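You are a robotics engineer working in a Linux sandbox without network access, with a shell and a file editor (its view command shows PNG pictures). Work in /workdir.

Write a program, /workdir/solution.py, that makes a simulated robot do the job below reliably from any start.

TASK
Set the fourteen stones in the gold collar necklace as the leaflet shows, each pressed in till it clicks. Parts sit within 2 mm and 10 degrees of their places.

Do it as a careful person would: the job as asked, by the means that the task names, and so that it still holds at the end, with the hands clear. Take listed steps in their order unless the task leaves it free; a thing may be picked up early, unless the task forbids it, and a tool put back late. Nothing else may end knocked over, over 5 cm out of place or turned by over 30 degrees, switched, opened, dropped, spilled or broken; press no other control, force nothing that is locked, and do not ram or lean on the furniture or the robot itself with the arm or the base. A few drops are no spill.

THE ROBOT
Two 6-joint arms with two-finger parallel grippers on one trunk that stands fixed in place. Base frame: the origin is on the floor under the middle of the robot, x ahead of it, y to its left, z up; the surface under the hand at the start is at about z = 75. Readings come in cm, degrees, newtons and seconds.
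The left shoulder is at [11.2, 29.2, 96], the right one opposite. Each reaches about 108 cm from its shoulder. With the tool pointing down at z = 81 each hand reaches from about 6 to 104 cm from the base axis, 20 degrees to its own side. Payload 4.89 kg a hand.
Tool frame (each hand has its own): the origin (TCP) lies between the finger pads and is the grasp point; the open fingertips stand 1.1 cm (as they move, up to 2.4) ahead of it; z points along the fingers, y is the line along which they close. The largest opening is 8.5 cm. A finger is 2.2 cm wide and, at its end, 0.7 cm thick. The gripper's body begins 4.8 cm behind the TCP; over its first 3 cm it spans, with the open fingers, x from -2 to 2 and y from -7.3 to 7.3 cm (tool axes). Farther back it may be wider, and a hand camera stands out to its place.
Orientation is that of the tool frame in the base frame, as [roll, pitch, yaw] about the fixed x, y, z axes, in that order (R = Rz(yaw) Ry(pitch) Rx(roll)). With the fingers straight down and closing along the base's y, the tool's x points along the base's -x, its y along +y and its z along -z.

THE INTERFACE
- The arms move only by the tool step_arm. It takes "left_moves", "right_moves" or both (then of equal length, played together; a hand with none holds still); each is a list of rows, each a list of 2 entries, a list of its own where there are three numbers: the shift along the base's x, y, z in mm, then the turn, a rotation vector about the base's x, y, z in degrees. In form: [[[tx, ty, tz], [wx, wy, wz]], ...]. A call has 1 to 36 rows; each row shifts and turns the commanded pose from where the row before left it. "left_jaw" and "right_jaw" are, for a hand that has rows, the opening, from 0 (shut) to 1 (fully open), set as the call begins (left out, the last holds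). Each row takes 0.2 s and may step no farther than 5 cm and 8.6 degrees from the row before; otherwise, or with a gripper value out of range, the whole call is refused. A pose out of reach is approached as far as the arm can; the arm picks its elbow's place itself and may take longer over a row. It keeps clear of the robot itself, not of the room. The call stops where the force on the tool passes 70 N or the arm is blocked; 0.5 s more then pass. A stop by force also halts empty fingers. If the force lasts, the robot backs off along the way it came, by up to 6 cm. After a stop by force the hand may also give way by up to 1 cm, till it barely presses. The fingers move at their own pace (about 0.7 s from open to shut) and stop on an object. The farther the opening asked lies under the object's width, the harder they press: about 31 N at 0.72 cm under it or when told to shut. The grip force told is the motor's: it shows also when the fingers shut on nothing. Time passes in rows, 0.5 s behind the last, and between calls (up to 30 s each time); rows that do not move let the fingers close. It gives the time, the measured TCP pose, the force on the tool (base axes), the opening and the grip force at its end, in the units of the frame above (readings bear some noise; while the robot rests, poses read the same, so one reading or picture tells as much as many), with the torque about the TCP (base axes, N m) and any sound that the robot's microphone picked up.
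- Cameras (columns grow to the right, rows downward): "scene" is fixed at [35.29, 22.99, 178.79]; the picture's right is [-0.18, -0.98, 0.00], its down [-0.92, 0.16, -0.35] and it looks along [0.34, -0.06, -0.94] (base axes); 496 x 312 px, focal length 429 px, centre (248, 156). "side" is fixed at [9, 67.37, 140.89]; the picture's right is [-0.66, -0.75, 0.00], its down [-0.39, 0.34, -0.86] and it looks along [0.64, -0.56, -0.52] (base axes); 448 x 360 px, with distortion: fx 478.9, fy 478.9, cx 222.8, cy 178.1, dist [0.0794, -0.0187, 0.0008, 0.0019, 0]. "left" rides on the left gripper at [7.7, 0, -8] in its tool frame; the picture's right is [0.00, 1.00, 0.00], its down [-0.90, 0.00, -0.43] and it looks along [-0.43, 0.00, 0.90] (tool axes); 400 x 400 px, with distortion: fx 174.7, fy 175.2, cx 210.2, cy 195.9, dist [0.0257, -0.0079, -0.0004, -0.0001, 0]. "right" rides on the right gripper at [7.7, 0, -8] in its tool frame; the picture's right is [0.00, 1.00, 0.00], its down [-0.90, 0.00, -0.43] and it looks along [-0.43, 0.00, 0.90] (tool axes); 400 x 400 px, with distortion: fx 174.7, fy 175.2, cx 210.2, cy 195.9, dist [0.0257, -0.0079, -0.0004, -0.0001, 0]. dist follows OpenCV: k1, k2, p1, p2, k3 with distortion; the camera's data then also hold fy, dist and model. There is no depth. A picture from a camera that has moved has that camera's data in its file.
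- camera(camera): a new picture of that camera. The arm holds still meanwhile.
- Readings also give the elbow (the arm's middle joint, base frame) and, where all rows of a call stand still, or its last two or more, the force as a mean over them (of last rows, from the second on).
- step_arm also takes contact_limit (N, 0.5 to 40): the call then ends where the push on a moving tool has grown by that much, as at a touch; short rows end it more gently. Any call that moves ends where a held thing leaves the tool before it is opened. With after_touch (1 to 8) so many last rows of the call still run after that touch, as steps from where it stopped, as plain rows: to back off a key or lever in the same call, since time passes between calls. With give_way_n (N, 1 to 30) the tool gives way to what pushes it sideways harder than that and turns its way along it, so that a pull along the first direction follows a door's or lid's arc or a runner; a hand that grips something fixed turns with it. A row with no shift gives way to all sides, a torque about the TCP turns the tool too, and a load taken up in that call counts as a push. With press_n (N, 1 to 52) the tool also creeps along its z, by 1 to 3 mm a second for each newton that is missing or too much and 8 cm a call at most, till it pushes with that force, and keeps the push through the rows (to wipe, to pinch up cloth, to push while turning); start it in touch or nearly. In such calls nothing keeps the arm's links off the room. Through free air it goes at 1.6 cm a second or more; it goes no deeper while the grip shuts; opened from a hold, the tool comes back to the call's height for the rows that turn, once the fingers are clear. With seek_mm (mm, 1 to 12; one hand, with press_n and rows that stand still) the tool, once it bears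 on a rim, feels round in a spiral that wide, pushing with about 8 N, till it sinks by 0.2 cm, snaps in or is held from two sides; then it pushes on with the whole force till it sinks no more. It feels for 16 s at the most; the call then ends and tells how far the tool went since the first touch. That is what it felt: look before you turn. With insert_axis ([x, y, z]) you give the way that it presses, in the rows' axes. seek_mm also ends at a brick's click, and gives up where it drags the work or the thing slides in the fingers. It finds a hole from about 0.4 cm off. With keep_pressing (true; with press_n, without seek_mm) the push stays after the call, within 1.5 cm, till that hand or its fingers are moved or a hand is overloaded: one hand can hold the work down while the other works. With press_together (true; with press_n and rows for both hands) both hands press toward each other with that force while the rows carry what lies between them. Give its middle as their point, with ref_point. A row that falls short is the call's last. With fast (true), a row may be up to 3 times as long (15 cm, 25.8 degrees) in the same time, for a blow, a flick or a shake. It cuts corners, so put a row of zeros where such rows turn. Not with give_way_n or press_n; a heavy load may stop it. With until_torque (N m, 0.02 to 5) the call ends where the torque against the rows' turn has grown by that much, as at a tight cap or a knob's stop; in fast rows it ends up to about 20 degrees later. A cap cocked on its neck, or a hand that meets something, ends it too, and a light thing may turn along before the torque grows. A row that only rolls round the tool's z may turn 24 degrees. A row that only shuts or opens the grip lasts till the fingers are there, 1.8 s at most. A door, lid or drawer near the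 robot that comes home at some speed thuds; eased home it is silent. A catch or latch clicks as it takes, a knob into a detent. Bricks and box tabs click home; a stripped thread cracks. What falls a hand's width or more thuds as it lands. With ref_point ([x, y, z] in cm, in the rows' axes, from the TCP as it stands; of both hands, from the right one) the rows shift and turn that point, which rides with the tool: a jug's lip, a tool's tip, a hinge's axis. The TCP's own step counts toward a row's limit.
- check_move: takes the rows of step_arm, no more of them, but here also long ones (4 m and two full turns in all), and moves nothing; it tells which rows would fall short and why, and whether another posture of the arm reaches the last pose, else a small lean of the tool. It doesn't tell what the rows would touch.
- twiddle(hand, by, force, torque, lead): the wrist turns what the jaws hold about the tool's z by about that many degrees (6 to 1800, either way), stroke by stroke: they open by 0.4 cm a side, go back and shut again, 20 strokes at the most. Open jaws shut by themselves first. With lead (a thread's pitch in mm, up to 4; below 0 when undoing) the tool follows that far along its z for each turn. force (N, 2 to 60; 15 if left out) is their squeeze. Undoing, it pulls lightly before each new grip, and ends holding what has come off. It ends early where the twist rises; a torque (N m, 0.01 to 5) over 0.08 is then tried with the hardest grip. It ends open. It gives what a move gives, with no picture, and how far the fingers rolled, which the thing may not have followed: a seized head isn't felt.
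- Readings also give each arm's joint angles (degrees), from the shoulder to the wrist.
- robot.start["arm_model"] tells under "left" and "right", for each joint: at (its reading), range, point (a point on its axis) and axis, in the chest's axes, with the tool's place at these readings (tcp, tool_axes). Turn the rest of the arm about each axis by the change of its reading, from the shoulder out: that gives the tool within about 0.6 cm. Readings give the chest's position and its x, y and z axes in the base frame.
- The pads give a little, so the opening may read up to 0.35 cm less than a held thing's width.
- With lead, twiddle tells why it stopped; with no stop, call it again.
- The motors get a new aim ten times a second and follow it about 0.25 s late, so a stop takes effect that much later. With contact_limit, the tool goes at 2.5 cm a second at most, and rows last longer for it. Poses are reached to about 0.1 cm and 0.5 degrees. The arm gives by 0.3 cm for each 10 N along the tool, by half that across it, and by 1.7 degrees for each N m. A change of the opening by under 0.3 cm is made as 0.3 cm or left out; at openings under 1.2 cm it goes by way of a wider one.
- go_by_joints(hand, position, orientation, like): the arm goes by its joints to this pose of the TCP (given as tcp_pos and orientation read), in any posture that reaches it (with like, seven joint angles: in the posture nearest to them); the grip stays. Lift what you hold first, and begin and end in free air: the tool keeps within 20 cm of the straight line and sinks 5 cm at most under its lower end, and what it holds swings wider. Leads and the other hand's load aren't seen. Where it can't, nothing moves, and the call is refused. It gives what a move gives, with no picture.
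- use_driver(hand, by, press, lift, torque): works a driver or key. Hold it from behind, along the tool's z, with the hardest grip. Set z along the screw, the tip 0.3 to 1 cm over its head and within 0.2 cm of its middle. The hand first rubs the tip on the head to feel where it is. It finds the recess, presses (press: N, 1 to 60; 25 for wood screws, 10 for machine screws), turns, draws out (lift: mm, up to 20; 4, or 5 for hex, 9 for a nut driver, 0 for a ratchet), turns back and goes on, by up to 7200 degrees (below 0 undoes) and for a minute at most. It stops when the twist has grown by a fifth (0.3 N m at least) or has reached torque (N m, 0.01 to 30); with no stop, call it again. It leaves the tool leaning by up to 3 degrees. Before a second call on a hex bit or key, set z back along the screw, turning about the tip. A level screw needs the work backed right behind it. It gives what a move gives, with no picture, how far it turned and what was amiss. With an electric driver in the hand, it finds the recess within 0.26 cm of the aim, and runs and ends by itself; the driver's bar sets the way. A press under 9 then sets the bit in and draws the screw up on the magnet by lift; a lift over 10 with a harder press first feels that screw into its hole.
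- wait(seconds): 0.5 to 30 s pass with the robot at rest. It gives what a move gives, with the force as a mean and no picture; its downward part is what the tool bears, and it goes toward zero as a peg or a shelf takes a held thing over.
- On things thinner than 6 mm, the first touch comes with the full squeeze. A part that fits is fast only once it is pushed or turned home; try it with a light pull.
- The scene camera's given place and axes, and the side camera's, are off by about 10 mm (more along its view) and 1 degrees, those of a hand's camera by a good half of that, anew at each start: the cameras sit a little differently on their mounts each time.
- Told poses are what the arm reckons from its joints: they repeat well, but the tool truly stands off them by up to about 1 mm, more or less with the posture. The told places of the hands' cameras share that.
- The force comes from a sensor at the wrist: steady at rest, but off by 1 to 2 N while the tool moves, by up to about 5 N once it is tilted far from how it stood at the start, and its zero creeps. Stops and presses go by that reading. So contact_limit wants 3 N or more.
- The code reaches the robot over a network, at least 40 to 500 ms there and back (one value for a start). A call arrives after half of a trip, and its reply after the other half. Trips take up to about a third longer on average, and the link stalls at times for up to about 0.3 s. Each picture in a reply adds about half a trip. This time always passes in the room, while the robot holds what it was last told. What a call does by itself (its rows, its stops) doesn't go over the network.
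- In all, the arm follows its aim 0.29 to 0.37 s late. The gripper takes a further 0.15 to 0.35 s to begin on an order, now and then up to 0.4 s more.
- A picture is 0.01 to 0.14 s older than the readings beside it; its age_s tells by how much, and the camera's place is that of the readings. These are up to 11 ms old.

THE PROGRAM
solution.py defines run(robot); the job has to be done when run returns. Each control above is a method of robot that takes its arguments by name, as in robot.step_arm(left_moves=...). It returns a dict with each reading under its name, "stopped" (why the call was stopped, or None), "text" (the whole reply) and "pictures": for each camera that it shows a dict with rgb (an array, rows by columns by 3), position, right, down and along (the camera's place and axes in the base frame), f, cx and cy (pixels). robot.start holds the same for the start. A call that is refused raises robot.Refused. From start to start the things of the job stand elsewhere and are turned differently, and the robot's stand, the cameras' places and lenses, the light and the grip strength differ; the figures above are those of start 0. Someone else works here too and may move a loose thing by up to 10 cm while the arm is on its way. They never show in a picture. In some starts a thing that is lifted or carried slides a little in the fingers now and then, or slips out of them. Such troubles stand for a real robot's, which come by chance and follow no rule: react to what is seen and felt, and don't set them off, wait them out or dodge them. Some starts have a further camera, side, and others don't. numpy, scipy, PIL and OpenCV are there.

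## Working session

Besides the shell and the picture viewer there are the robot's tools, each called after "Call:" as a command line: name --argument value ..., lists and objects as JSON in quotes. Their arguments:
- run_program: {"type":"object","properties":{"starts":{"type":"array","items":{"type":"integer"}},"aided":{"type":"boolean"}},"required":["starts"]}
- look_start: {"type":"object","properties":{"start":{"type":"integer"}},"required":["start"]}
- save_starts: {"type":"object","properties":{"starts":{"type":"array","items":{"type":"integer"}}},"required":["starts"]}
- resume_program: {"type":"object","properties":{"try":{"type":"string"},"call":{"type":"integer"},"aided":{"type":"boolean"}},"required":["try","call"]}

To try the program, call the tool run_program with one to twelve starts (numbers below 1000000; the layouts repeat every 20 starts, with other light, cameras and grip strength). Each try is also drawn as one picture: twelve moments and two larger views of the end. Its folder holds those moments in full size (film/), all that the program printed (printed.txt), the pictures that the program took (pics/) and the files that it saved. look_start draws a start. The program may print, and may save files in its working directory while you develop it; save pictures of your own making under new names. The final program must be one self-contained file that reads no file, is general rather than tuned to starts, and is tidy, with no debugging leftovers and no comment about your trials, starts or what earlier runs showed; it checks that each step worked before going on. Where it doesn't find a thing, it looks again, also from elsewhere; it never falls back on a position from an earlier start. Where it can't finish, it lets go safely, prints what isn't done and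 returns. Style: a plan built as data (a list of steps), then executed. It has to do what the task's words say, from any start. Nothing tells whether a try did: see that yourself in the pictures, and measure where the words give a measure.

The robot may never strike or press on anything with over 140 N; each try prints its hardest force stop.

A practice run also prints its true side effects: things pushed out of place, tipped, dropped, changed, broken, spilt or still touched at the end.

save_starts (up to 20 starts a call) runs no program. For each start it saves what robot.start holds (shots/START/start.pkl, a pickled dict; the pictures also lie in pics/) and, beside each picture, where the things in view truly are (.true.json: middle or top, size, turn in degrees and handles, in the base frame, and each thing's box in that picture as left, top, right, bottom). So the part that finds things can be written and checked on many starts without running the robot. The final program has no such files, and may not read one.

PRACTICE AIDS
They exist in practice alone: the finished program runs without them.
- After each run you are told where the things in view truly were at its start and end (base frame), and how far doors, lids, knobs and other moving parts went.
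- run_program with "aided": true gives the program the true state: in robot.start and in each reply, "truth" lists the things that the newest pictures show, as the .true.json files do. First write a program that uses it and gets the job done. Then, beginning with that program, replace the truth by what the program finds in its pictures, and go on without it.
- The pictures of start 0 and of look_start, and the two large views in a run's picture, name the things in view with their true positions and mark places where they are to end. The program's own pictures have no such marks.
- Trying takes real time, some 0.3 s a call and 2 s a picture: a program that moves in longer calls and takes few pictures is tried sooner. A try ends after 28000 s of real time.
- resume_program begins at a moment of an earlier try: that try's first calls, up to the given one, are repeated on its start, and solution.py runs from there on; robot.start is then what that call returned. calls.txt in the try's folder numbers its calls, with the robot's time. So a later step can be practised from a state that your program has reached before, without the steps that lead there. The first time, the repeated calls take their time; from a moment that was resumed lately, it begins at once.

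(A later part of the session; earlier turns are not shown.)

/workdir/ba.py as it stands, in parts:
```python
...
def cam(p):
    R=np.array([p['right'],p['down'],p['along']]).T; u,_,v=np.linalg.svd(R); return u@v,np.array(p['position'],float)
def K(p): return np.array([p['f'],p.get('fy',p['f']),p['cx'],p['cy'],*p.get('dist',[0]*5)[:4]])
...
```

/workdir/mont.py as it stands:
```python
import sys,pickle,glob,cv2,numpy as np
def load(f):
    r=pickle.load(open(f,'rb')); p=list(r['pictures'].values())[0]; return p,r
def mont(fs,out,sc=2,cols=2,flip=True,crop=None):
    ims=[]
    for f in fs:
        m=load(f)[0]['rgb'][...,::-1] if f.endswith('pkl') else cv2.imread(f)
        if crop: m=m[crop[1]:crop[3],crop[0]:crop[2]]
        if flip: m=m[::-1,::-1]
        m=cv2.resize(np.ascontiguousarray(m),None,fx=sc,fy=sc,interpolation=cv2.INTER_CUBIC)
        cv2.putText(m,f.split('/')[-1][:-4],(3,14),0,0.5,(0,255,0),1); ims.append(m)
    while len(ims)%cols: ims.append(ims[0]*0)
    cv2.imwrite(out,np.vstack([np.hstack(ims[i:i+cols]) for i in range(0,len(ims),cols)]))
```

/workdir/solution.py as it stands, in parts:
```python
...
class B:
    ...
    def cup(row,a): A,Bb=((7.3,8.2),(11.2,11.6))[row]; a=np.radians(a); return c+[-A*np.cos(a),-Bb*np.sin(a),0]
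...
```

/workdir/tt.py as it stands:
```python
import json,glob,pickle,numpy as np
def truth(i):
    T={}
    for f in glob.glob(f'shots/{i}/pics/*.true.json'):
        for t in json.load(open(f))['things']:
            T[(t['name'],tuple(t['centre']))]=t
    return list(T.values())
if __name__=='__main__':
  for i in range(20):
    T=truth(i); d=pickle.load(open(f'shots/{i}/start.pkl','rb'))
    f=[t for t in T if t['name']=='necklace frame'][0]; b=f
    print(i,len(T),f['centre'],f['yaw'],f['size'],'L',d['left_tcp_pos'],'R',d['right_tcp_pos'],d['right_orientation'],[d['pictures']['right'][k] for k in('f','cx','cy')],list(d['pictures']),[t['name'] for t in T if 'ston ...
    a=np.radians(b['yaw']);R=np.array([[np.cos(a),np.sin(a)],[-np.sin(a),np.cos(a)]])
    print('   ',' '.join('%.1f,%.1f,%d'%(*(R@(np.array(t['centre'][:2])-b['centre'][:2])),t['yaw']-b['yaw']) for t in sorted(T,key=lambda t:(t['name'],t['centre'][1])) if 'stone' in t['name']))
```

```bash
cd /workdir; mkdir -p src; cat > src/a_model.py <<'E'
"""Sets the fourteen stones in the collar necklace, in the order of its leaflet.

Lengths are in cm, angles in degrees, forces in newtons. The necklace's own axes have their origin on
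the board under the middle of the neck ring, with x toward the nape and z up.
"""
from dataclasses import dataclass
from itertools import combinations, permutations

import cv2
import numpy as np
from scipy import ndimage
from scipy.optimize import least_squares
from scipy.spatial.transform import Rotation

# ---------------------------------------------------------------- the kit

INNER, OUTER = (7.3, 8.2), (11.2, 11.6)     # half axes of the ellipses that the two rows of cups lie on
NECK_RING, NECK_FORM = (5.6, 6.6), (5.35, 6.35)

# The leaflet's steps as (stone, row, angle along the row). Its step 1 is the bare frame on the board.
LEAFLET = [
    [("pink round", INNER, -26), ("purple oblong", INNER, 0), ("pink round", INNER, 26)],
    [("yellow round", INNER, 78), ("teal square", INNER, 52),
     ("yellow round", INNER, -78), ("teal square", INNER, -52)],
    [("purple oval", OUTER, -18), ("purple oval", OUTER, 18), ("teal teardrop", OUTER, 0)],
    [("teal oval", OUTER, 54), ("pink teardrop", OUTER, 36),
     ("teal oval", OUTER, -54), ("pink teardrop", OUTER, -36)],
]
HUES = {"pink": 337, "purple": 274, "teal": 179, "yellow": 50}

TABLE_Z, BOARD_THICKNESS = 75.0, 2.6
# Heights over the board. A stone's foot rests at CATCH_Z in its cup, and at SEAT_Z once it has clicked.
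PEARL_Z, RIM_Z, CATCH_Z, SEAT_Z, FORM_Z = 0.3, 0.48, 0.3, 0.17, 0.8
GIRDLE_HEIGHT, STONE_HEIGHT, TABLE_SCALE = 0.7, 1.0, 0.6

UP = np.array([0.0, 0.0, 1.0])


def turn(axis, degrees):
    return Rotation.from_euler(axis, degrees, degrees=True).as_matrix()


def rotvec_matrix(degrees):
    return Rotation.from_rotvec(degrees, degrees=True).as_matrix()


def wrap(angle, period=360.0):
    return (angle + period / 2) % period - period / 2


def circle(count):
    angles = np.arange(count) * 2 * np.pi / count
    return np.c_[np.cos(angles), np.sin(angles)]


def at_height(points, z):
    return np.c_[points, np.full(len(points), z)]


def on_row(row, angle, z=0.0):
    return np.array([-row[0] * np.cos(np.radians(angle)), row[1] * np.sin(np.radians(angle)), z])


def gap(a, b):
    """Distance between two points as seen from above."""
    return float(np.hypot(a[0] - b[0], a[1] - b[1]))


def hull(points):
    return points[cv2.convexHull(points.astype(np.float32), returnPoints=False).ravel()]


def outside(polygon, points):
    """How far each point lies outside a convex, anticlockwise polygon (below 0: inside)."""
    sides = np.roll(polygon, -1, 0) - polygon
    normals = np.c_[sides[:, 1], -sides[:, 0]] / (np.linalg.norm(sides, axis=1)[:, None] + 1e-12)
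    return (points @ normals.T - (normals * polygon).sum(1)).max(-1)


@dataclass(eq=False)
class Pose:
    pos: np.ndarray
    rot: np.ndarray

    def __call__(self, points):
        return np.asarray(points, float) @ self.rot.T + self.pos

    def __mul__(self, other):
        return Pose(self(other.pos), self.rot @ other.rot)

    def inverse(self):
        return Pose(-self.pos @ self.rot, self.rot.T)

    def raised(self, height):
        return Pose(self.pos + height * UP, self.rot)

    def nudged(self, change):
        """Shifted by change[:3] and turned about its own origin by the rotation vector change[3:6]."""
        return Pose(self.pos + change[:3], rotvec_matrix(change[3:6]) @ self.rot)

    @property
    def yaw(self):
        return float(np.degrees(np.arctan2(-self.rot[0, 1], self.rot[1, 1])))

    @property
    def tilt(self):
        return float(np.degrees(np.arccos(np.clip(self.rot[2, 2], -1, 1))))


def level(pos, yaw=0.0):
    return Pose(np.array(pos, float), turn("z", yaw))


class Cut:
    """A stone's shape: a prism with a bevelled crown. Its origin is the middle of its foot."""

    def __init__(self, outline, period):
        self.outline = hull(np.array(outline, float))
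        self.period = period                # the turn after which it looks the same
        self.corners = np.vstack([at_height(self.outline, 0), at_height(self.outline, GIRDLE_HEIGHT),
                                  at_height(self.outline * TABLE_SCALE, STONE_HEIGHT)])


def cut_corner_outline(x, y, corner):
    return [(a * i, b * j) for a, b in ((x, y - corner), (x - corner, y)) for i in (1, -1) for j in (1, -1)]


TEARDROP_SIDE = [(0.85, 0.4), (0.25, 0.77), (-0.35, 0.95), (-0.825, 0.823), (-1.173, 0.475)]
CUTS = {
    "round": Cut(circle(12) * 0.9, 30),
    "oval": Cut(circle(12) * (1.2, 0.8), 180),
    "square": Cut(cut_corner_outline(0.8, 0.8, 0.22), 90),
    "oblong": Cut(cut_corner_outline(1.25, 0.9, 0.37), 180),
    "teardrop": Cut([(1.3, 0), (-1.3, 0)] + [(x, y * j) for x, y in TEARDROP_SIDE for j in (1, -1)], 360),
}
KINDS = sorted({kind for step in LEAFLET for kind, _, _ in step})
PEARLS = np.array([on_row(row, pitch * k, PEARL_Z)
                   for row, pitch in ((INNER, 26), (OUTER, 18)) for k in np.arange(-2.5, 3)])
MIDDLE = PEARLS.mean(0)


def colour_of(kind):
    return kind.split()[0]


def cut_of(kind):
    return CUTS[kind.split()[1]]


@dataclass(eq=False)
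class Cup:
    kind: str
    place: np.ndarray                       # in the necklace's axes
    done: bool = False

    @property
    def rim(self):
        outline = cut_of(self.kind).outline
        return at_height(outline * (1 + 0.21 / np.abs(outline).max(0)), RIM_Z) + self.place

    def __str__(self):
        return f"{('right', 'middle', 'left')[int(np.sign(self.place[1])) + 1]} {self.kind} stone"


@dataclass(eq=False)
class Stone:
    kind: str
    pose: Pose
    misfit: float = 0.0                     # pixels between its model's outline and the one seen

    @property
    def centre(self):
        return self.pose(UP * STONE_HEIGHT / 2)

    @property
    def corners(self):
        return self.pose(cut_of(self.kind).corners)


class Trouble(Exception):
    """A step did not work."""

E
cat > src/b_vision.py <<'E'

# ---------------------------------------------------------------- seeing

class View:
    """A picture, balanced on its grey parts, with the camera that took it."""

    def __init__(self, picture):
        axes = np.array([picture["right"], picture["down"], picture["along"]], float).T
        self.told = Pose(np.array(picture["position"], float), Rotation.from_matrix(axes).as_matrix())
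        self.pose = self.told
        self.focal = np.array([picture["f"], picture.get("fy", picture["f"])], float)
        self.centre = np.array([picture["cx"], picture["cy"]], float)
        self.dist = np.array(picture.get("dist", np.zeros(5)), float)
        rgb = np.asarray(picture["rgb"], np.float32)
        grey = rgb[(np.ptp(rgb, axis=2) < 0.22 * rgb.max(2)) & (rgb.min(2) > 50) & (rgb.max(2) < 170)]
        cast = np.median(grey / grey.mean(1, keepdims=True), 0) if len(grey) > 500 else np.ones(3)
        self.rgb = (rgb / cast).astype(np.float32)
        self.size = np.array(rgb.shape[1::-1])

    def project(self, points, pose=None):
        pose = pose or self.pose
        local = (points - pose.pos) @ pose.rot
        x, y = np.moveaxis(local[..., :2] / np.maximum(local[..., 2:], 0.1), -1, 0)
        k1, k2, p1, p2 = self.dist[:4]
        r2 = np.minimum(x * x + y * y, 4.0)
        gain = 1 + k1 * r2 + k2 * r2 * r2 + 2 * p1 * np.clip(y, -2, 2) + 2 * p2 * np.clip(x, -2, 2)
        return np.stack([x * gain + p2 * r2, y * gain + p1 * r2], -1) * self.focal + self.centre

    def rays(self, pixels):
        flat = (np.reshape(pixels, (-1, 1, 2)) - self.centre) / self.focal
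        rays = at_height(cv2.undistortPoints(flat, np.eye(3), self.dist).reshape(-1, 2), 1.0)
        return rays @ self.pose.rot.T / np.linalg.norm(rays, axis=1)[:, None]

    def on_plane(self, pixels, z):
        rays = self.rays(pixels)
        return self.pose.pos + rays * ((z - self.pose.pos[2]) / np.minimum(rays[:, 2:], -1e-3))

    def shows(self, pixels, margin=3):
        return np.all((pixels >= margin) & (pixels < self.size - 1 - margin), -1)

    def scale_at(self, point):
        """Pixels to the cm."""
        return self.focal[0] / max((point - self.pose.pos) @ self.pose.rot[:, 2], 1.0)

    def from_above(self, image, middle, reach, cell):
        """The image as a map of the level square round a point, and the place of each of its cells."""
        steps = np.arange(-reach, reach + cell / 2, cell)
        places = np.stack(np.meshgrid(steps, steps, [0.0], indexing="ij"), -1)[:, :, 0] + middle
        return sample(image, self.project(places)), places

    def mask(self, colour):
        hue, saturation, value = cv2.split(cv2.cvtColor(self.rgb, cv2.COLOR_RGB2HSV))
        width, least = (14, 0.5) if colour == "yellow" else (22, 0.33)
        return (np.abs(wrap(hue - HUES[colour])) < width) & (saturation > least) & (saturation * value > 22)


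def sample(image, pixels):
    pixels = pixels.astype(np.float32)
    return cv2.remap(image, pixels[..., 0], pixels[..., 1], cv2.INTER_CUBIC, borderMode=cv2.BORDER_REPLICATE)


def peak_offset(before, peak, after):
    return np.clip(0.5 * (before - after) / np.minimum(before - 2 * peak + after, -1e-6), -1, 1)


def spot_necklace(view, cups, board_z):
    """The best match for the pattern of gold cups in a wide view, as (score up to 1, rough pose)."""
    cell, half = 0.3, 46
    red, green, blue = cv2.split(view.rgb)
    gold = np.clip((np.minimum(red, green) - blue) / (green + 20), 0, 0.5)
    middle = view.on_plane(view.centre, board_z + RIM_Z)[0]
    chart, places = view.from_above(gold, middle, 54, cell)
    chart[~view.shows(view.project(places), 0)] = 0.2
    best = (-1.0, None)
    for yaw in range(-180, 180, 6):
        masks = []
        for shapes in ([cup.rim for cup in cups], [np.vstack([cup.rim for cup in cups])]):
            masks.append(np.zeros((2 * half + 1, 2 * half + 1), np.float32))
            for shape in shapes:
                cells = hull(((shape - MIDDLE) @ turn("z", yaw).T)[:, 1::-1]) / cell + half
                cv2.fillConvexPoly(masks[-1], np.round(cells * 8).astype(np.int32), 1.0, shift=3)
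        inner = cv2.erode(masks[0], np.ones((3, 3)))
        around = cv2.dilate(masks[1], np.ones((9, 9))) - masks[0]
        score = 2 * cv2.filter2D(chart, -1, inner / inner.sum() - around / around.sum())
        if score.max() > best[0]:
            place = places[np.unravel_index(score.argmax(), score.shape)] - turn("z", yaw) @ MIDDLE
            best = (float(score.max()), level([place[0], place[1], board_z], yaw))
    return best


def white_dots(view, middle):
    """The places of the small white dots that lie round a point, at its height."""
    cell = 0.06
    chart, places = view.from_above(np.ascontiguousarray(view.rgb.min(2)), middle, 13, cell)
    smooth = cv2.GaussianBlur(chart, (0, 0), 0.13 / cell)
    blob = smooth - cv2.GaussianBlur(chart, (0, 0), 0.29 / cell)
    ring = cv2.circle(np.zeros((19, 19), np.uint8), (9, 9), 9, 1)
    contrast = smooth - cv2.dilate(smooth, ring)
    peaks = (blob == ndimage.maximum_filter(blob, 9)) & (blob > 14) & (contrast > 8)
    peaks &= view.shows(view.project(places), 5)
    cells = sorted(np.argwhere(peaks[1:-1, 1:-1]) + 1, key=lambda c: -blob[c[0], c[1]])[:28]
    return np.array([places[i, j] + cell * np.array([peak_offset(*blob[i - 1:i + 2, j]),
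                                                     peak_offset(*blob[i, j - 1:j + 2]), 0])
                     for i, j in cells]).reshape(-1, 3)


def match_pearls(view, guess, shift, twist, stretch):
    """Which pearls the view shows and at which pixels, with the necklace within these bounds of a guess."""
    dots = white_dots(view, guess(MIDDLE))
    seen, model = dots[:, :2] @ [1, 1j], guess(PEARLS)[:, :2] @ [1, 1j]
    nothing = np.zeros(0, int), np.zeros((0, 2))
    if len(seen) < 3:
        return nothing
    a, b = np.array(list(combinations(model, 2))).T
    p, q = np.array(list(permutations(seen, 2))).T
    factor = (q - p)[:, None] / (b - a)
    middle = p[:, None] + factor * (model.mean() - a)
    likely = ((np.abs(np.abs(factor) - 1) < stretch) & (np.abs(np.angle(factor, deg=True)) < twist)
              & (np.abs(middle - model.mean()) < shift))
    if not likely.any():
        return nothing
    moved = middle[likely][:, None] + factor[likely][:, None] * (model - model.mean())
    errors = np.abs(moved[:, :, None] - seen)
    errors = errors[np.minimum(errors.min(2), 0.25).sum(1).argmin()]
    found = np.flatnonzero(errors.min(1) < 0.2)
    return found, view.project(dots[errors.argmin(1)[found]])


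def fit_necklace(view, guess, found, pixels):
    """The necklace's pose from the pearls of one view, and how many of them agree with it."""
    def errors(change):
        pose = guess.nudged(np.r_[change[:3], 0, 0, change[3]])
        return np.r_[(view.project(pose(PEARLS[found])) - pixels).ravel(), change[2] * 8]
    fit = least_squares(errors, np.zeros(4), loss="soft_l1", f_scale=0.3)
    fit = least_squares(errors, fit.x, loss="cauchy", f_scale=0.4)
    agreeing = int((np.linalg.norm(fit.fun[:-1].reshape(-1, 2), axis=1) < 1.0).sum())
    return guess.nudged(np.r_[fit.x[:3], 0, 0, fit.x[3]]), agreeing


def fit_mount(sightings, guess):
    """How a hand's camera truly sits and where the necklace lies, from the pearls in several views."""
    def unpack(change):
        return level([0, 0, 0]).nudged(change[:6]), guess.nudged(np.r_[change[6:9], 0, 0, change[9]])

    def errors(change):
        mount, necklace = unpack(change)
        return np.concatenate([(view.project(necklace(PEARLS[found]), view.told * mount) - pixels).ravel()
                               for view, found, pixels in sightings] + [change[:6] * 0.4])
    fit = least_squares(errors, np.zeros(10), loss="soft_l1", f_scale=0.5)
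    return *unpack(fit.x), float(np.median(np.abs(fit.fun[:-6])))


def trace_edge(view, polygon, inward=2.0, outward=2.5):
    """Points of the sharpest edge near a convex outline, to a fraction of a pixel."""
    closed = np.vstack([polygon, polygon[:1]])
    run = np.r_[0, np.cumsum(np.linalg.norm(np.diff(closed, axis=0), axis=1))]
    marks = np.linspace(0, run[-1], 72, endpoint=False)
    points = np.c_[np.interp(marks, run, closed[:, 0]), np.interp(marks, run, closed[:, 1])]
    along = np.roll(points, -2, 0) - np.roll(points, 2, 0)
    normals = np.c_[along[:, 1], -along[:, 0]] / (np.linalg.norm(along, axis=1)[:, None] + 1e-9)
    step = 0.25
    offsets = np.arange(-inward - 1, outward + 1.01, step)
    colours = sample(view.rgb, points[:, None] + normals[:, None] * offsets[:, None])
    slope = ndimage.gaussian_filter1d(colours, 1.5, axis=1, order=1)
    slope = np.linalg.norm(slope - 0.5 * slope.mean(2, keepdims=True), axis=2)
    i, j = np.arange(len(points)), slope[:, 4:-4].argmax(1) + 4
    best = offsets[j] + step * peak_offset(slope[i, j - 1], slope[i, j], slope[i, j + 1])
    return points + normals * best[:, None]


def outlines(view, colour, z):
    """The outlines of the patches of a colour that have about a stone's size at this height."""
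    mask = cv2.morphologyEx(view.mask(colour).astype(np.uint8), cv2.MORPH_OPEN, np.ones((3, 3), np.uint8))
    found = []
    for contour in cv2.findContours(mask, cv2.RETR_LIST, cv2.CHAIN_APPROX_NONE)[0]:
        polygon = hull(contour[:, 0].astype(float))
        if cv2.contourArea(contour, True) > -30 or not view.shows(polygon, 2).all():
            continue
        steepness = -view.rays(polygon.mean(0))[0, 2]
        area = cv2.contourArea(view.on_plane(polygon, z)[:, :2].astype(np.float32)) * steepness
        if steepness > 0.45 and 0.8 < area < 7:
            found.append(trace_edge(view, polygon))
    return found


def middle_of(outline):
    return (outline.min(0) + outline.max(0)) / 2


def refine_stone(kind, pose, sightings, freedom):
    """Fits a stone to its outlines. freedom is how far each of its six coordinates may be off."""
    free = np.flatnonzero(freedom)
    scale = np.eye(6)[free] * np.array(freedom)

    def errors(change):
        corners = pose.nudged(change @ scale)(cut_of(kind).corners)
        return np.concatenate([outside(hull(view.project(corners)), outline)
                               for view, outline in sightings])

    def cost(change):
        error = errors(change)
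        return np.r_[np.sign(error) * 0.5 * np.sqrt(np.log1p((error / 0.5) ** 2)), 0.7 * change]
    change = least_squares(cost, np.zeros(len(free)), max_nfev=30, ftol=1e-5).x
    return Stone(kind, pose.nudged(change @ scale), float(np.minimum(np.abs(errors(change)), 3).mean()))


def fit_stone(kind, centre, sightings, turns, freedom, tries=2):
    """The best fit of a stone to its outlines, beginning from the most likely of the given turns."""
    corners = cut_of(kind).corners - UP * STONE_HEIGHT / 2
    directions = circle(24)
    centred = np.eye(24) - directions @ np.linalg.pinv(directions)
    cost = 0
    for view, outline in sightings:
        extents = (view.project(corners @ turns.transpose(0, 2, 1) + centre) @ directions.T).max(1)
        cost = cost + np.abs((extents - (outline @ directions.T).max(0)) @ centred).mean(1)
    fits = [refine_stone(kind, Pose(centre - turns[i][:, 2] * STONE_HEIGHT / 2, turns[i]), sightings, freedom)
            for i in np.argsort(cost)[:tries]]
    return min(fits, key=lambda stone: stone.misfit)


def fit_upright(kind, centre, sightings, rise=0.03):
    period = cut_of(kind).period
    turns = turn("z", np.arange(0, period, 5.0)[:, None] - period / 2)
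    return fit_stone(kind, centre, sightings, turns, [1, 1, rise, 0, 0, 60])


def stones_in(view, colour, z):
    """Each patch of a colour as (the upright stone at this height that fits it best, its outline)."""
    found = []
    for outline in outlines(view, colour, z):
        centre = view.on_plane(middle_of(outline), z + STONE_HEIGHT / 2)[0]
        fits = [fit_upright(kind, centre, [(view, outline)]) for kind in KINDS if colour_of(kind) == colour]
        found.append((min(fits, key=lambda stone: stone.misfit), outline))
    return found

E
cat src/a_model.py src/b_vision.py > vis.py
cat > t1.py <<'E'
from vis import *
import pickle,time,glob
from tt import truth
cups=[Cup(k,on_row(r,a)) for s in LEAFLET for k,r,a in s]
for i in range(20):
    d=pickle.load(open(f'shots/{i}/start.pkl','rb'))
    S=sorted([t for t in truth(i) if 'stone' in t['name']],key=lambda t:(t['name'],t['centre'][1])); o=np.array(S[0]['centre'][:2])+[-7.5+3.6,15.5]
    t=time.process_time(); s=''
    for c,p in d['pictures'].items():
        sc,P=spot_necklace(View(p),cups,77.6); s+=' %s %.2f (%.1f %.1f %d)'%(c,sc,*(P.pos[:2]-o),round(P.yaw))
    print(i,s,round(time.process_time()-t,1))
E
python3 t1.py
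cat > t2.py <<'E'
from vis import *
import pickle,time,glob
from tt import truth
from mont import load
D=pickle.load(open('ba1.pkl','rb')); T=[t for t in truth(0) if 'stone' in t['name']]
R={};crops=[]
for f in sorted(glob.glob('runs/003_start0/p*st.pkl')):
    h='left' if 'left' in f else 'right'; v=View(load(f)[0]); x=D[h]['x']; v.pose=v.told*Pose(x[:3],rotvec_matrix(np.degrees(x[3:]))); off=[65.328,8,77.9]-D[h]['P'].mean(0); v.pose.pos+=off
    for c in HUES:
        for s,o in stones_in(v,c,77.6):
            t=min(T,key=lambda t:gap(t['centre'],s.pose.pos))
            if gap(t['centre'],s.pose.pos)>1 or s.kind not in t['name']: R.setdefault('false',[]).append([s.misfit,s.misfit/v.scale_at(s.centre)]); continue
            if np.linalg.norm(s.centre-v.pose.pos)>17: continue
            R.setdefault(s.kind,[]).append([*(s.pose.pos[:2]-t['centre'][:2]),wrap(s.pose.yaw-t['yaw']-90,cut_of(s.kind).period),s.misfit])
            m=middle_of(o).astype(int)-24; im=cv2.warpAffine(v.rgb,np.array([[4,0,-4*m[0]],[0,4,-4*m[1]]],float),(192,192),flags=cv2.INTER_CUBIC).clip(0,255).astype(np.uint8)
            cv2.polylines(im,[((hull(v.project(s.corners))-m)*64).astype(np.int32)],True,(255,255,255),1,cv2.LINE_AA,4)
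            for q in (o-m)*4: cv2.circle(im,tuple(q.round().astype(int)),1,(0,255,0),-1)
            cv2.putText(im,'%.2f'%s.misfit,(2,12),0,.45,(255,255,255)); crops.append((s.misfit,im))
np.set_printoptions(precision=2,suppress=True)
for k,r in R.items(): print(k,len(r),np.mean(r,0),np.std(r,0),np.min(r,0),np.max(r,0))
crops=[c for m,c in sorted(crops,key=lambda c:-c[0])]; crops=crops[:16]+crops[16::max(1,(len(crops)-16)//16)][:16]
cv2.imwrite('v/a.png',np.vstack([np.hstack(crops[i:i+8]) for i in range(0,32,8)])[...,::-1])
E
time python3 t2.py
```

```text
0  scene 0.88 (0.1 -0.0 0) right 0.86 (-0.5 -0.8 0) left 0.75 (-0.4 0.5 0) side 0.85 (-0.4 1.5 0) 1.4
1  scene 0.87 (1.6 0.1 0) right 0.88 (-0.7 0.4 0) left 0.77 (-0.1 -0.5 0) side 0.87 (-1.7 -0.4 0) 1.3
2  scene 0.83 (-0.5 0.1 0) right 0.86 (0.2 0.2 0) left 0.83 (0.3 0.7 0) side 0.71 (-0.4 0.2 0) 1.3
3  scene 0.90 (-3.4 -0.3 0) right 0.90 (0.0 -0.2 0) left 0.90 (-0.5 0.1 0) side 0.81 (2.3 1.0 0) 1.4
4  scene 0.84 (-0.8 0.7 0) right 0.88 (0.3 -0.2 0) left 0.83 (0.4 -0.1 0) side 0.48 (0.7 -0.9 0) 1.3
5  scene 0.89 (0.9 0.7 0) right 0.85 (0.2 0.2 0) left 0.88 (0.0 -0.2 0) side 0.86 (0.5 0.1 0) 1.2
6  scene 0.87 (-1.0 2.0 0) right 0.87 (-0.3 -1.0 0) left 0.31 (0.1 -0.4 0) side 0.87 (0.1 -0.0 0) 1.4
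7  scene 0.85 (0.3 0.7 0) right 0.90 (-0.7 0.2 0) left 0.25 (17.0 22.9 -72) side 0.86 (0.1 -1.0 0) 1.5
8  scene 0.86 (-0.9 1.0 0) right 0.90 (-0.8 -0.2 0) left 0.89 (0.8 -0.5 0) side 0.84 (0.2 1.0 0) 1.4
9  scene 0.85 (2.4 -2.6 0) right 0.91 (-0.8 0.1 0) left 0.86 (0.5 0.9 0) side 0.85 (-0.1 1.2 0) 1.6
10  scene 0.85 (1.1 -0.0 0) right 0.89 (0.1 0.4 0) left 0.80 (-0.3 -0.4 0) side 0.85 (0.1 -0.9 0) 1.4
11  scene 0.88 (1.4 0.4 0) right 0.89 (-0.6 0.2 0) left 0.38 (-0.5 -1.2 0) side 0.86 (0.5 -0.0 0) 1.4
12  scene 0.87 (-1.4 -0.1 0) right 0.90 (-0.3 -0.4 0) left 0.89 (0.6 -0.1 0) side 0.87 (1.0 -1.5 0) 1.5
13  scene 0.88 (-1.2 -1.3 0) right 0.77 (-0.5 -0.7 0) left 0.44 (0.1 -0.7 0) side 0.89 (-0.2 -1.1 0) 1.3
14  scene 0.88 (-0.9 0.9 0) right 0.84 (-0.6 0.7 0) left 0.57 (0.4 0.0 0) side 0.85 (-0.9 1.0 0) 1.4
15  scene 0.89 (0.7 -1.4 0) right 0.85 (-0.3 0.2 0) left 0.30 (-4.7 35.5 162) side 0.86 (-0.1 -0.6 0) 1.4
16  scene 0.89 (-1.4 -0.5 0) right 0.82 (-1.2 0.6 0) left 0.30 (-12.7 12.5 138) side 0.85 (-0.3 -0.9 0) 1.6
17  scene 0.88 (-0.1 0.1 0) right 0.81 (-0.1 -1.1 0) left 0.78 (-1.1 0.6 0) side 0.84 (0.2 -0.2 0) 1.5
18  scene 0.87 (-0.0 -0.2 0) right 0.80 (-0.3 -1.3 0) left 0.87 (0.6 -0.6 0) side 0.77 (-1.1 -0.7 0) 1.5
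19  scene 0.32 (1.5 19.9 -150) right 0.87 (-0.1 -0.8 0) left 0.76 (-1.0 1.0 0) side 0.89 (1.7 -0.2 0) 1.5
false 66 [1.67 0.14] [0.5  0.03] [0.43 0.05] [2.64 0.2 ]
pink teardrop 11 [ 0.02  0.04 29.3   0.77] [ 0.04  0.14 61.75  0.49] [-0.08 -0.06 -1.31  0.19] [  0.11   0.46 170.67   1.81]
purple oblong 8 [ 0.05 -0.01 -0.56  0.42] [0.02 0.01 0.56 0.1 ] [ 0.03 -0.02 -1.53  0.31] [ 0.08 -0.    0.48  0.66]
purple oval 14 [0.05 0.01 2.31 0.48] [ 0.06  0.07 10.44  0.26] [-0.04 -0.06 -3.69  0.19] [ 0.16  0.21 39.68  1.11]
teal oval 16 [ 0.05  0.02 -0.05  0.22] [0.02 0.02 1.05 0.06] [ 0.   -0.02 -1.76  0.14] [0.08 0.06 2.04 0.32]
teal square 15 [0.03 0.   0.11 0.34] [0.03 0.01 0.43 0.27] [-0.02 -0.03 -0.79  0.13] [0.07 0.02 0.89 1.  ]
yellow round 15 [ 0.06 -0.02  1.15  0.41] [0.02 0.02 1.82 0.4 ] [ 0.04 -0.05 -2.18  0.11] [0.1  0.02 4.89 1.48]
pink round 7 [ 0.07 -0.01  1.16  0.25] [0.02 0.01 1.98 0.26] [ 0.06 -0.02 -0.57  0.13] [0.12 0.   5.47 0.88]
teal teardrop 7 [0.02 0.04 1.22 0.24] [0.02 0.02 0.96 0.08] [-0.02  0.01 -0.48  0.13] [0.05 0.07 2.41 0.4 ]
real	0m8.576s
user	0m8.671s
sys	0m0.108s
```

View /workdir/v/a.png

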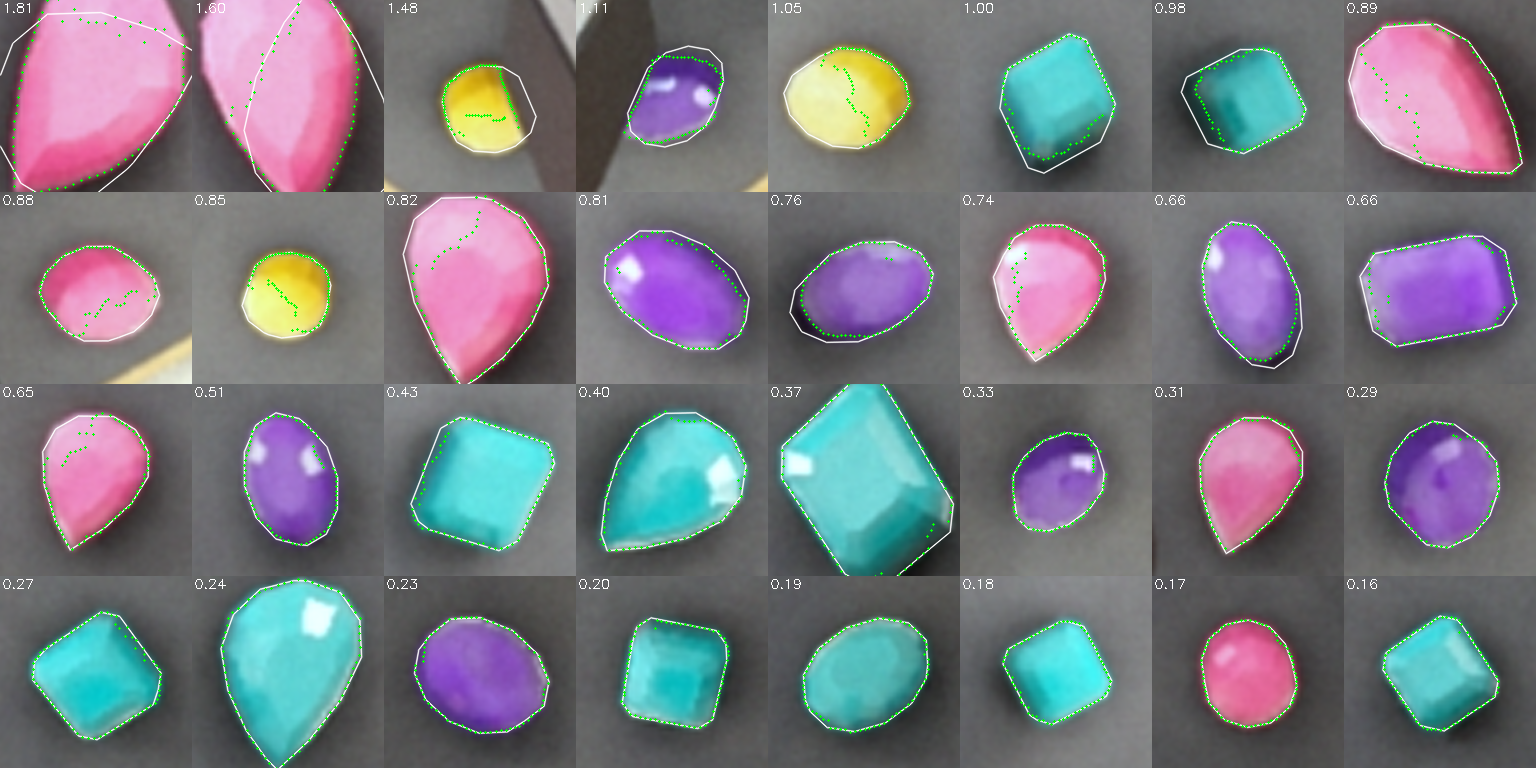

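```bash
cd /workdir; python3 - <<'E'
s=open('src/a_model.py').read()
s=s.replace('HUES = {"pink": 337, "purple": 274, "teal": 179, "yellow": 50}','HUES = {"pink": (303, 358), "purple": (250, 298), "teal": (155, 200), "yellow": (37, 70)}')
open('src/a_model.py','w').write(s)
s=open('src/b_vision.py').read()
s=s.replace('''        width, least = (14, 0.5) if colour == "yellow" else (22, 0.33)
        return (np.abs(wrap(hue - HUES[colour])) < width) & (saturation > least) & (saturation * value > 22)
''','''        return (hue > HUES[colour][0]) & (hue < HUES[colour][1]) & ((saturation - 0.12) * value > 17)
''')
s=s.replace('''    return min(fits, key=lambda stone: stone.misfit)


def fit_upright''','''    best = min(fits, key=lambda stone: stone.misfit)
    return retrace(best, [view for view, _ in sightings], freedom)


def retrace(stone, views, freedom):
    """Fits a stone anew to the edges round its model, which brings in the facets that glare or lie dark."""
    sightings = [(view, trace_edge(view, hull(view.project(stone.corners)))) for view in views]
    return refine_stone(stone.kind, stone.pose, sightings, freedom)


def fit_upright''')
open('src/b_vision.py','w').write(s)
E
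cat src/a_model.py src/b_vision.py > vis.py; python3 t2.py
cat > src/c_hand.py <<'E'

# ---------------------------------------------------------------- moving

# A hand's pose is that of the point between its nearly shut fingertips, with z up the fingers and y the
# line along which they close. Its camera stands out toward -x.
TIPS_IN_TOOL = Pose(np.array([0.0, 0.0, 2.4]), np.diag([-1.0, 1.0, -1.0]))
FULL_OPENING = 8.5
STILL = [[0.0, 0.0, 0.0], [0.0, 0.0, 0.0]]


class Hand:
    def __init__(self, robot, name):
        self.robot, self.name = robot, name
        self.side = 1 if name == "left" else -1
        self.reply = robot.start
        self.foot = np.add(robot.start["arm_model"][name]["point"][0], robot.start["chest position"])
        self.home = level([45, self.foot[1], TABLE_Z + 22])
        self.mount = level([0, 0, 0])       # how the camera sits, against how it is told to
        self.necklace = None                # where this arm's own reckoning has the necklace
        self.tips = TIPS_IN_TOOL
        self.clicked = False

    def reading(self, name):
        return self.reply[f"{self.name}_{name}"]

    @property
    def pose(self):
        rot = Rotation.from_euler("xyz", self.reading("orientation"), degrees=True).as_matrix()
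        return Pose(np.array(self.reading("tcp_pos"), float), rot) * self.tips

    @property
    def board_z(self):
        return self.necklace.pos[2]

    def step(self, rows, opening=None, **options):
        if opening is not None:
            options[f"{self.name}_jaw"] = float(np.clip(opening / FULL_OPENING, 0, 1))
        self.reply = self.robot.step_arm(**{f"{self.name}_moves": rows}, **options)
        self.clicked |= any(word in str(self.reply.get("heard")) for word in ("snap", "click"))

    def rows_to(self, target, pace):
        """Rows along the straight line to a pose. The wrist turns by way of its rest, never past it."""
        start = self.pose
        yaws = [self.wrist(start), self.wrist(target)]
        leans = [Rotation.from_matrix(turn("z", -yaw) @ pose.rot).as_rotvec(degrees=True)
                 for yaw, pose in zip(yaws, (start, target))]
        swing = np.hypot(yaws[1] - yaws[0], np.linalg.norm(leans[1] - leans[0]))
        count = int(max(np.linalg.norm(target.pos - start.pos) / pace, swing / 7.5)) + 1
        tools = [Pose(start.pos + part * (target.pos - start.pos),
                      turn("z", yaws[0] + part * (yaws[1] - yaws[0]))
                      @ rotvec_matrix(leans[0] + part * (leans[1] - leans[0]))) * self.tips.inverse()
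                 for part in np.linspace(0, 1, count + 1)]
        return [[(10 * (b.pos - a.pos)).tolist(),
                 Rotation.from_matrix(b.rot @ a.rot.T).as_rotvec(degrees=True).tolist()]
                for a, b in zip(tools, tools[1:])]

    def wrist(self, pose):
        """The pose's yaw, unwound to lie within half a turn of the arm's own bearing."""
        bearing = np.degrees(np.arctan2(*(pose.pos - self.foot)[1::-1])) + 10 * self.side
        return bearing + wrap(pose.yaw - bearing)

    def move(self, target, opening=None, pace=3.0, **options):
        """Moves to a pose. Returns whether it got there without a stop."""
        rows = self.rows_to(target, pace) + [STILL] * 2
        for first in range(0, len(rows), 36):
            self.step(rows[first:first + 36], opening, **options)
            if self.reply["stopped"]:
                return False
        return np.linalg.norm(self.pose.pos - target.pos) < 0.8

    def grip(self, opening):
        self.step([STILL] * 6, opening)
        return self.reading("width")

    def press(self, force, **options):
        """Bears down with a force. Returns the fingertips' height over the board."""
        self.step([STILL] * 8, press_n=force, **options)
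        return self.pose.pos[2] - self.board_z

    def rise(self, height):
        """Goes straight up till the fingertips stand at least this high over the board."""
        for _ in range(3):
            short = self.board_z + height - self.pose.pos[2]
            if short > 0.3:
                self.move(self.pose.raised(short), pace=1.0)

    def go(self, target, opening=None):
        """Moves to a pose by a way that keeps clear over the stones."""
        clear = self.board_z + CARRY_Z
        if gap(self.pose.pos, target.pos) > 0.5:
            self.rise(CARRY_Z)
            if target.pos[2] < clear - 0.3 and not self.move(target.raised(clear - target.pos[2]), opening):
                return False
        return self.move(target, opening)

    def withdraw(self):
        if gap(self.pose.pos, self.home.pos) > 2:
            self.rise(8)
            self.move(self.home, FULL_OPENING, pace=4.0)

    def look(self):
        view = View(self.robot.camera(camera=self.name)["pictures"][self.name])
        view.pose = view.told * self.mount
        return view

E
cat > src/d_job.py <<'E'

# ---------------------------------------------------------------- the job

GRIP_Z = 0.37                               # of the fingertips over a stone's foot, so they clear the rim
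CARRY_Z = 3.0
PRESS_FORCES = (24, 34)


class Job:
    def __init__(self, robot):
        self.robot = robot
        self.hands = [Hand(robot, "left"), Hand(robot, "right")]
        self.cups = [Cup(kind, on_row(row, angle)) for step in LEAFLET for kind, row, angle in step]
        self.loose = []

    def plan(self):
        steps = [("find the necklace", self.find_necklace, ())]
        for hand in self.hands:
            steps += [(f"true the {hand.name} hand", self.calibrate, (hand,)),
                      (f"look over the stones on the {hand.name}", self.survey, (hand,))]
        steps += [(f"set the {cup}", self.set_stone, (cup,)) for cup in self.cups]
        return steps

    def use(self, hand):
        for other in self.hands:
            if other is not hand:
                other.withdraw()
        return hand

    def find_necklace(self):
        score, pose = max((spot_necklace(View(picture), self.cups, TABLE_Z + BOARD_THICKNESS)
                           for picture in self.robot.start["pictures"].values()), key=lambda hit: hit[0])
        for hand in self.hands:
            hand.necklace = pose

    def calibrate(self, hand):
        self.use(hand)
        sightings = []
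        for height, yaw, pitch in ((10, 0, 0), (3, 60, 0), (3, 0, 22), (3, -60, 0), (3, 0, -12)):
            pose = level(hand.necklace(MIDDLE), yaw) * Pose(np.array([4.0, 0, height]), turn("y", pitch))
            hand.go(pose, FULL_OPENING)
            view = hand.look()
            found, pixels = match_pearls(view, hand.necklace, *((1.5, 6, 0.08) if sightings else (5, 12, 0.1)))
            if len(found) >= 7:
                sightings.append((view, found, pixels))
                hand.mount, hand.necklace, error = fit_mount(sightings, hand.necklace)
                note("cal", len(found), hand.mount.pos, hand.necklace, error)
        hand.go(level(hand.necklace([-2, 0, FORM_Z + 0.4])), 0)
        hand.press(4)
        error = hand.press(3) - FORM_Z
        note("form", error, hand.reading("ft_force"))
        hand.go(level(hand.necklace([-11, 11.5 * hand.side, 0.4])), 1.8)
        hand.press(4)
        error = hand.press(3)
        note("board", error, hand.reading("ft_force"))
        hand.tips = hand.tips.raised(error)
        hand.rise(CARRY_Z)

    def survey(self, hand):
        hand.go(level(hand.necklace([4, 18 * hand.side, 5])) * Pose(np.zeros(3), turn("y", 12)), FULL_OPENING)
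        view = hand.look()
        for colour in HUES:
            for stone, _ in stones_in(view, colour, hand.board_z):
                if stone.misfit < 0.55 and gap(stone.centre, view.pose.pos) < 13:
                    note("survey", stone)
                    self.loose.append(stone)

    def track_necklace(self, hand, view):
        found, pixels = match_pearls(view, hand.necklace, 1.0, 6, 0.03)
        if len(found) < 3:
            note("necklace lost", found)
            return False
        pose, count = fit_necklace(view, hand.necklace, found, pixels)
        note("necklace", len(found), count, pose)
        hand.necklace = pose.raised(hand.board_z - pose.pos[2])

    def set_stone(self, cup):
        hand = self.hands[0]
        stone = min((s for s in self.loose if s.kind == cup.kind),
                    key=lambda s: gap(s.centre, hand.necklace(cup.place)))
        self.loose.remove(stone)
        hand = self.use(self.hands[int(hand.necklace.inverse()(stone.centre)[1] < 0)])
        cut = cut_of(cup.kind)
        grip = level([-0.4 if "square" in cup.kind else -0.3 if "tear" in cup.kind else 0, 0, GRIP_Z])
        for height in (CARRY_Z,):
            hand.go((stone.pose * grip).raised(height - GRIP_Z), 3.6)
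            view = hand.look()
            seen = [s for s, _ in stones_in(view, colour_of(cup.kind), hand.board_z) if s.kind == cup.kind]
            stone = min(seen, key=lambda s: gap(s.centre, stone.centre))
            note("stone", stone)
        extra = 0
        if "yellow" in cup.kind:
            extra = -90 * np.sign(cup.place[1])
        hand.go((stone.pose * grip).raised(1.0), 3.0)
        hand.move(stone.pose * grip, pace=0.5)
        width = hand.grip(0)
        held = hand.pose.inverse() * stone.pose
        note("grip", width, held)
        hand.rise(CARRY_Z)
        held.pos[1] = 0

        def in_hand(held):
            view = hand.look()
            s = Stone(cup.kind, hand.pose * held)
            for _ in range(3):
                s = retrace(s, [view], [1, 1, 0, 0, 0, 20])
            note("held", hand.pose.inverse() * s.pose, s.misfit, hand.reading("width"), s)
            return view, hand.pose.inverse() * s.pose
        view, held = in_hand(held)
        seat = lambda z: level((hand.necklace * level(cup.place + z * UP, extra) * level(held.pos, held.yaw).inverse()).pos, hand.necklace.yaw + extra - held.yaw)
        hand.go(seat(CARRY_Z - GRIP_Z))
        if hand.reading("width") < 1:
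            note("LOST", hand.reply["stopped"])
            hand.grip(8.5); hand.look()
            return
        view, held2 = in_hand(held)
        self.track_necklace(hand, view)
        if "yellow" not in cup.kind:
            held = held2
        hand.move(seat(RIM_Z + 0.3), pace=0.7)
        hand.move(seat(CATCH_Z - 0.15), pace=0.2)
        note("down", hand.pose.pos - seat(0).pos, hand.reading("ft_force"))
        hand.clicked = False
        for force in PRESS_FORCES:
            hand.press(force)
            note("press", hand.pose.pos - seat(0).pos, hand.reading("ft_force"), hand.clicked)
            if hand.clicked:
                break
        hand.press(2)
        note("eased", hand.pose.pos - seat(0).pos, hand.reading("ft_force"))
        hand.grip(width + 0.4)
        hand.rise(CARRY_Z)
        cup.done = hand.clicked


def run(robot):
    job = Job(robot)
    for name, action, arguments in job.plan():
        note("==", name)
        action(*arguments)
    for hand in job.hands:
        hand.withdraw()
    print([str(c) for c in job.cups if not c.done])
E
cat > src/z_dev.py <<'E'


import pickle, traceback
_LOG = []; _NOTES = []; _TRUTH = []
def _f(a):
    if isinstance(a, Pose): return '<%.2f %.2f %.2f y%.1f t%.1f>' % (*a.pos, a.yaw, a.tilt)
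    if isinstance(a, Stone):
        T = [t for t in _TRUTH if t['name'].startswith(a.kind)]; s = ''
        if T:
            t = min(T, key=lambda t: gap(t['centre'], a.centre)); s = ' true %s y%d t%d' % (t['centre'], wrap(t.get('yaw', 0) + 90), t['tilt'])
        return '{%s %s m%.2f%s}' % (a.kind, _f(a.pose), a.misfit, s)
    if isinstance(a, np.ndarray): return '[' + ' '.join('%.2f' % x for x in a.ravel()) + ']'
    if isinstance(a, float): return '%.2f' % a
    if isinstance(a, (list, tuple)): return '(' + ' '.join(map(_f, a)) + ')'
    return str(a)
def note(*a): _NOTES.append('%d ' % len(_LOG) + ' '.join(map(_f, a)))
class _Rec:
    def __init__(s, r): s._r = r; s.start = r.start; s.Refused = r.Refused
    def __getattr__(s, n):
        def call(**k):
            r = getattr(s._r, n)(**k); _LOG.append((n, k, r))
            if n == 'camera' and r.get('truth'): _TRUTH[:] = r['truth']
            if r.get('stopped') or r.get('heard') not in (None, 'snap'): note('!!', r.get('stopped'), r.get('heard'))
            return r
        return call
_run = run
def run(robot):
    try: _run(_Rec(robot))
    except Exception: note(traceback.format_exc()); print(traceback.format_exc()[-600:])
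    finally:
        if not getattr(robot, 'replay', False) is True:
            pickle.dump((robot.start, _LOG), open('log.pkl', 'wb')); open('notes.txt', 'w').write('\n'.join(_NOTES) + '\n')
E
cat > mk.sh <<'E'
cd /workdir; cat src/a_model.py src/b_vision.py src/c_hand.py src/d_job.py src/z_dev.py > solution.py; cp solution.py vis.py; python3 -c "import solution"
E
sh mk.sh
```

```text
false 76 [1.13 0.09] [0.19 0.01] [0.62 0.06] [1.44 0.12]
pink teardrop 15 [ 0.02 -0.01  0.11  0.29] [0.01 0.02 1.02 0.05] [-0.01 -0.05 -2.02  0.18] [0.05 0.03 2.57 0.39]
purple oblong 8 [ 0.06 -0.01 -0.71  0.38] [0.02 0.01 0.59 0.06] [ 0.02 -0.02 -1.89  0.29] [ 0.08 -0.    0.21  0.47]
purple oval 14 [ 0.07  0.   -0.42  0.42] [0.06 0.04 1.66 0.17] [-0.   -0.07 -3.69  0.19] [0.17 0.08 3.15 0.72]
teal oval 16 [ 0.05  0.02 -0.09  0.24] [0.02 0.02 1.08 0.08] [ 0.   -0.01 -1.93  0.15] [0.08 0.06 1.98 0.43]
teal square 15 [0.03 0.   0.11 0.3 ] [0.03 0.01 0.49 0.19] [-0.03 -0.03 -0.56  0.16] [0.07 0.02 1.13 0.75]
yellow round 15 [ 0.06 -0.02  0.11  0.19] [0.02 0.02 1.82 0.15] [ 0.03 -0.06 -3.97  0.1 ] [0.1  0.01 3.36 0.74]
pink round 7 [ 0.07 -0.01  0.51  0.15] [0.02 0.01 1.15 0.03] [ 0.05 -0.02 -1.19  0.11] [ 0.12 -0.    2.02  0.21]
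teal teardrop 7 [0.02 0.04 1.27 0.24] [0.02 0.02 0.88 0.08] [-0.01  0.01 -0.29  0.14] [0.05 0.07 2.54 0.4 ]
```

Call:
run_program --starts '[1]' --aided true

```text
start 1: the program ran to its end; ended at 300 s after 142 calls; force stops 0; side effects: none; picture: runs/006_start1/film.png
truly, at the start (base frame, cm): purple oblong stone middle [71.7, -22.5, 78.1], turned -79.0 degrees; pink round stone middle [76.7, 8.5, 78.1], turned -109.0 degrees; pink round stone middle [76.7, -22.5, 78.1], turned -95.0 degrees; teal square stone middle [66.7, 8.5, 78.1], turned -57.0 degrees; teal square stone middle [61.7, -22.5, 78.1], turned -62.0 degrees; yellow round stone middle [75.2, -28.0, 78.1], turned -66.0 degrees; yellow round stone middle [71.7, 8.5, 78.1], turned -98.0 degrees; teal teardrop stone middle [64.2, 14.0, 78.1], turned -91.0 degrees; purple oval stone middle [64.2, -28.0, 78.1], turned -78.0 degrees; purple oval stone middle [75.2, 14.0, 78.1], turned -121.0 degrees; pink teardrop stone middle [61.7, 8.5, 78.1], turned -86.0 degrees; pink teardrop stone middle [69.7, -28.0, 78.1], turned -106.0 degrees; teal oval stone middle [69.7, 14.0, 78.1], turned -63.0 degrees; teal oval stone middle [66.7, -22.5, 78.1], turned -121.0 degrees; necklace frame middle [69.3, -7.0, 77.8], turned -90.0 degrees; necklace board middle [69.2, -7.0, 76.7], turned -90.0 degrees
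truly, at the end (base frame, cm): purple oblong stone middle [65.5, -6.9, 78.3], turned -91.0 degrees; pink round stone middle [66.3, -3.4, 78.3], turned -121.0 degrees; pink round stone middle [66.2, -10.5, 78.3], turned -84.0 degrees; teal square stone middle [68.4, -0.5, 78.4], turned -93.0 degrees; teal square stone middle [60.9, -28.4, 78.1], turned -9.0 degrees; yellow round stone middle [71.2, -15.0, 78.3], turned 36.0 degrees; yellow round stone middle [71.4, 1.0, 78.3], turned 177.0 degrees; teal teardrop stone middle [64.2, 14.0, 78.1], turned -91.0 degrees; purple oval stone middle [64.2, -28.0, 78.1], turned -78.0 degrees; purple oval stone middle [75.2, 14.0, 78.1], turned -121.0 degrees; pink teardrop stone middle [61.7, 8.5, 78.1], turned -86.0 degrees; pink teardrop stone middle [69.7, -28.0, 78.1], turned -106.0 degrees; teal oval stone middle [69.7, 14.0, 78.1], turned -63.0 degrees; teal oval stone middle [66.7, -22.5, 78.1], turned -121.0 degrees; necklace frame middle [69.3, -7.0, 77.8], turned -91.0 degrees; necklace board middle [69.2, -7.0, 76.7], turned -90.0 degrees
truly, parts that move: label printer power button slides from 0 (shut) to 2 (open) mm: -0 at the start, -0 to -0 on the way, -0 at the end
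Traceback (most recent call last):
  File "solution.py", line 699, in run
    try: _run(_Rec(robot))
         ~~~~^^^^^^^^^^^^^
  File "solution.py", line 668, in run
    action(*arguments)
    ~~~~~~^^^^^^^^^^^^
  File "solution.py", line 607, in set_stone
    stone = min((s for s in self.loose if s.kind == cup.kind),
ValueError: min() iterable argument is empty
```

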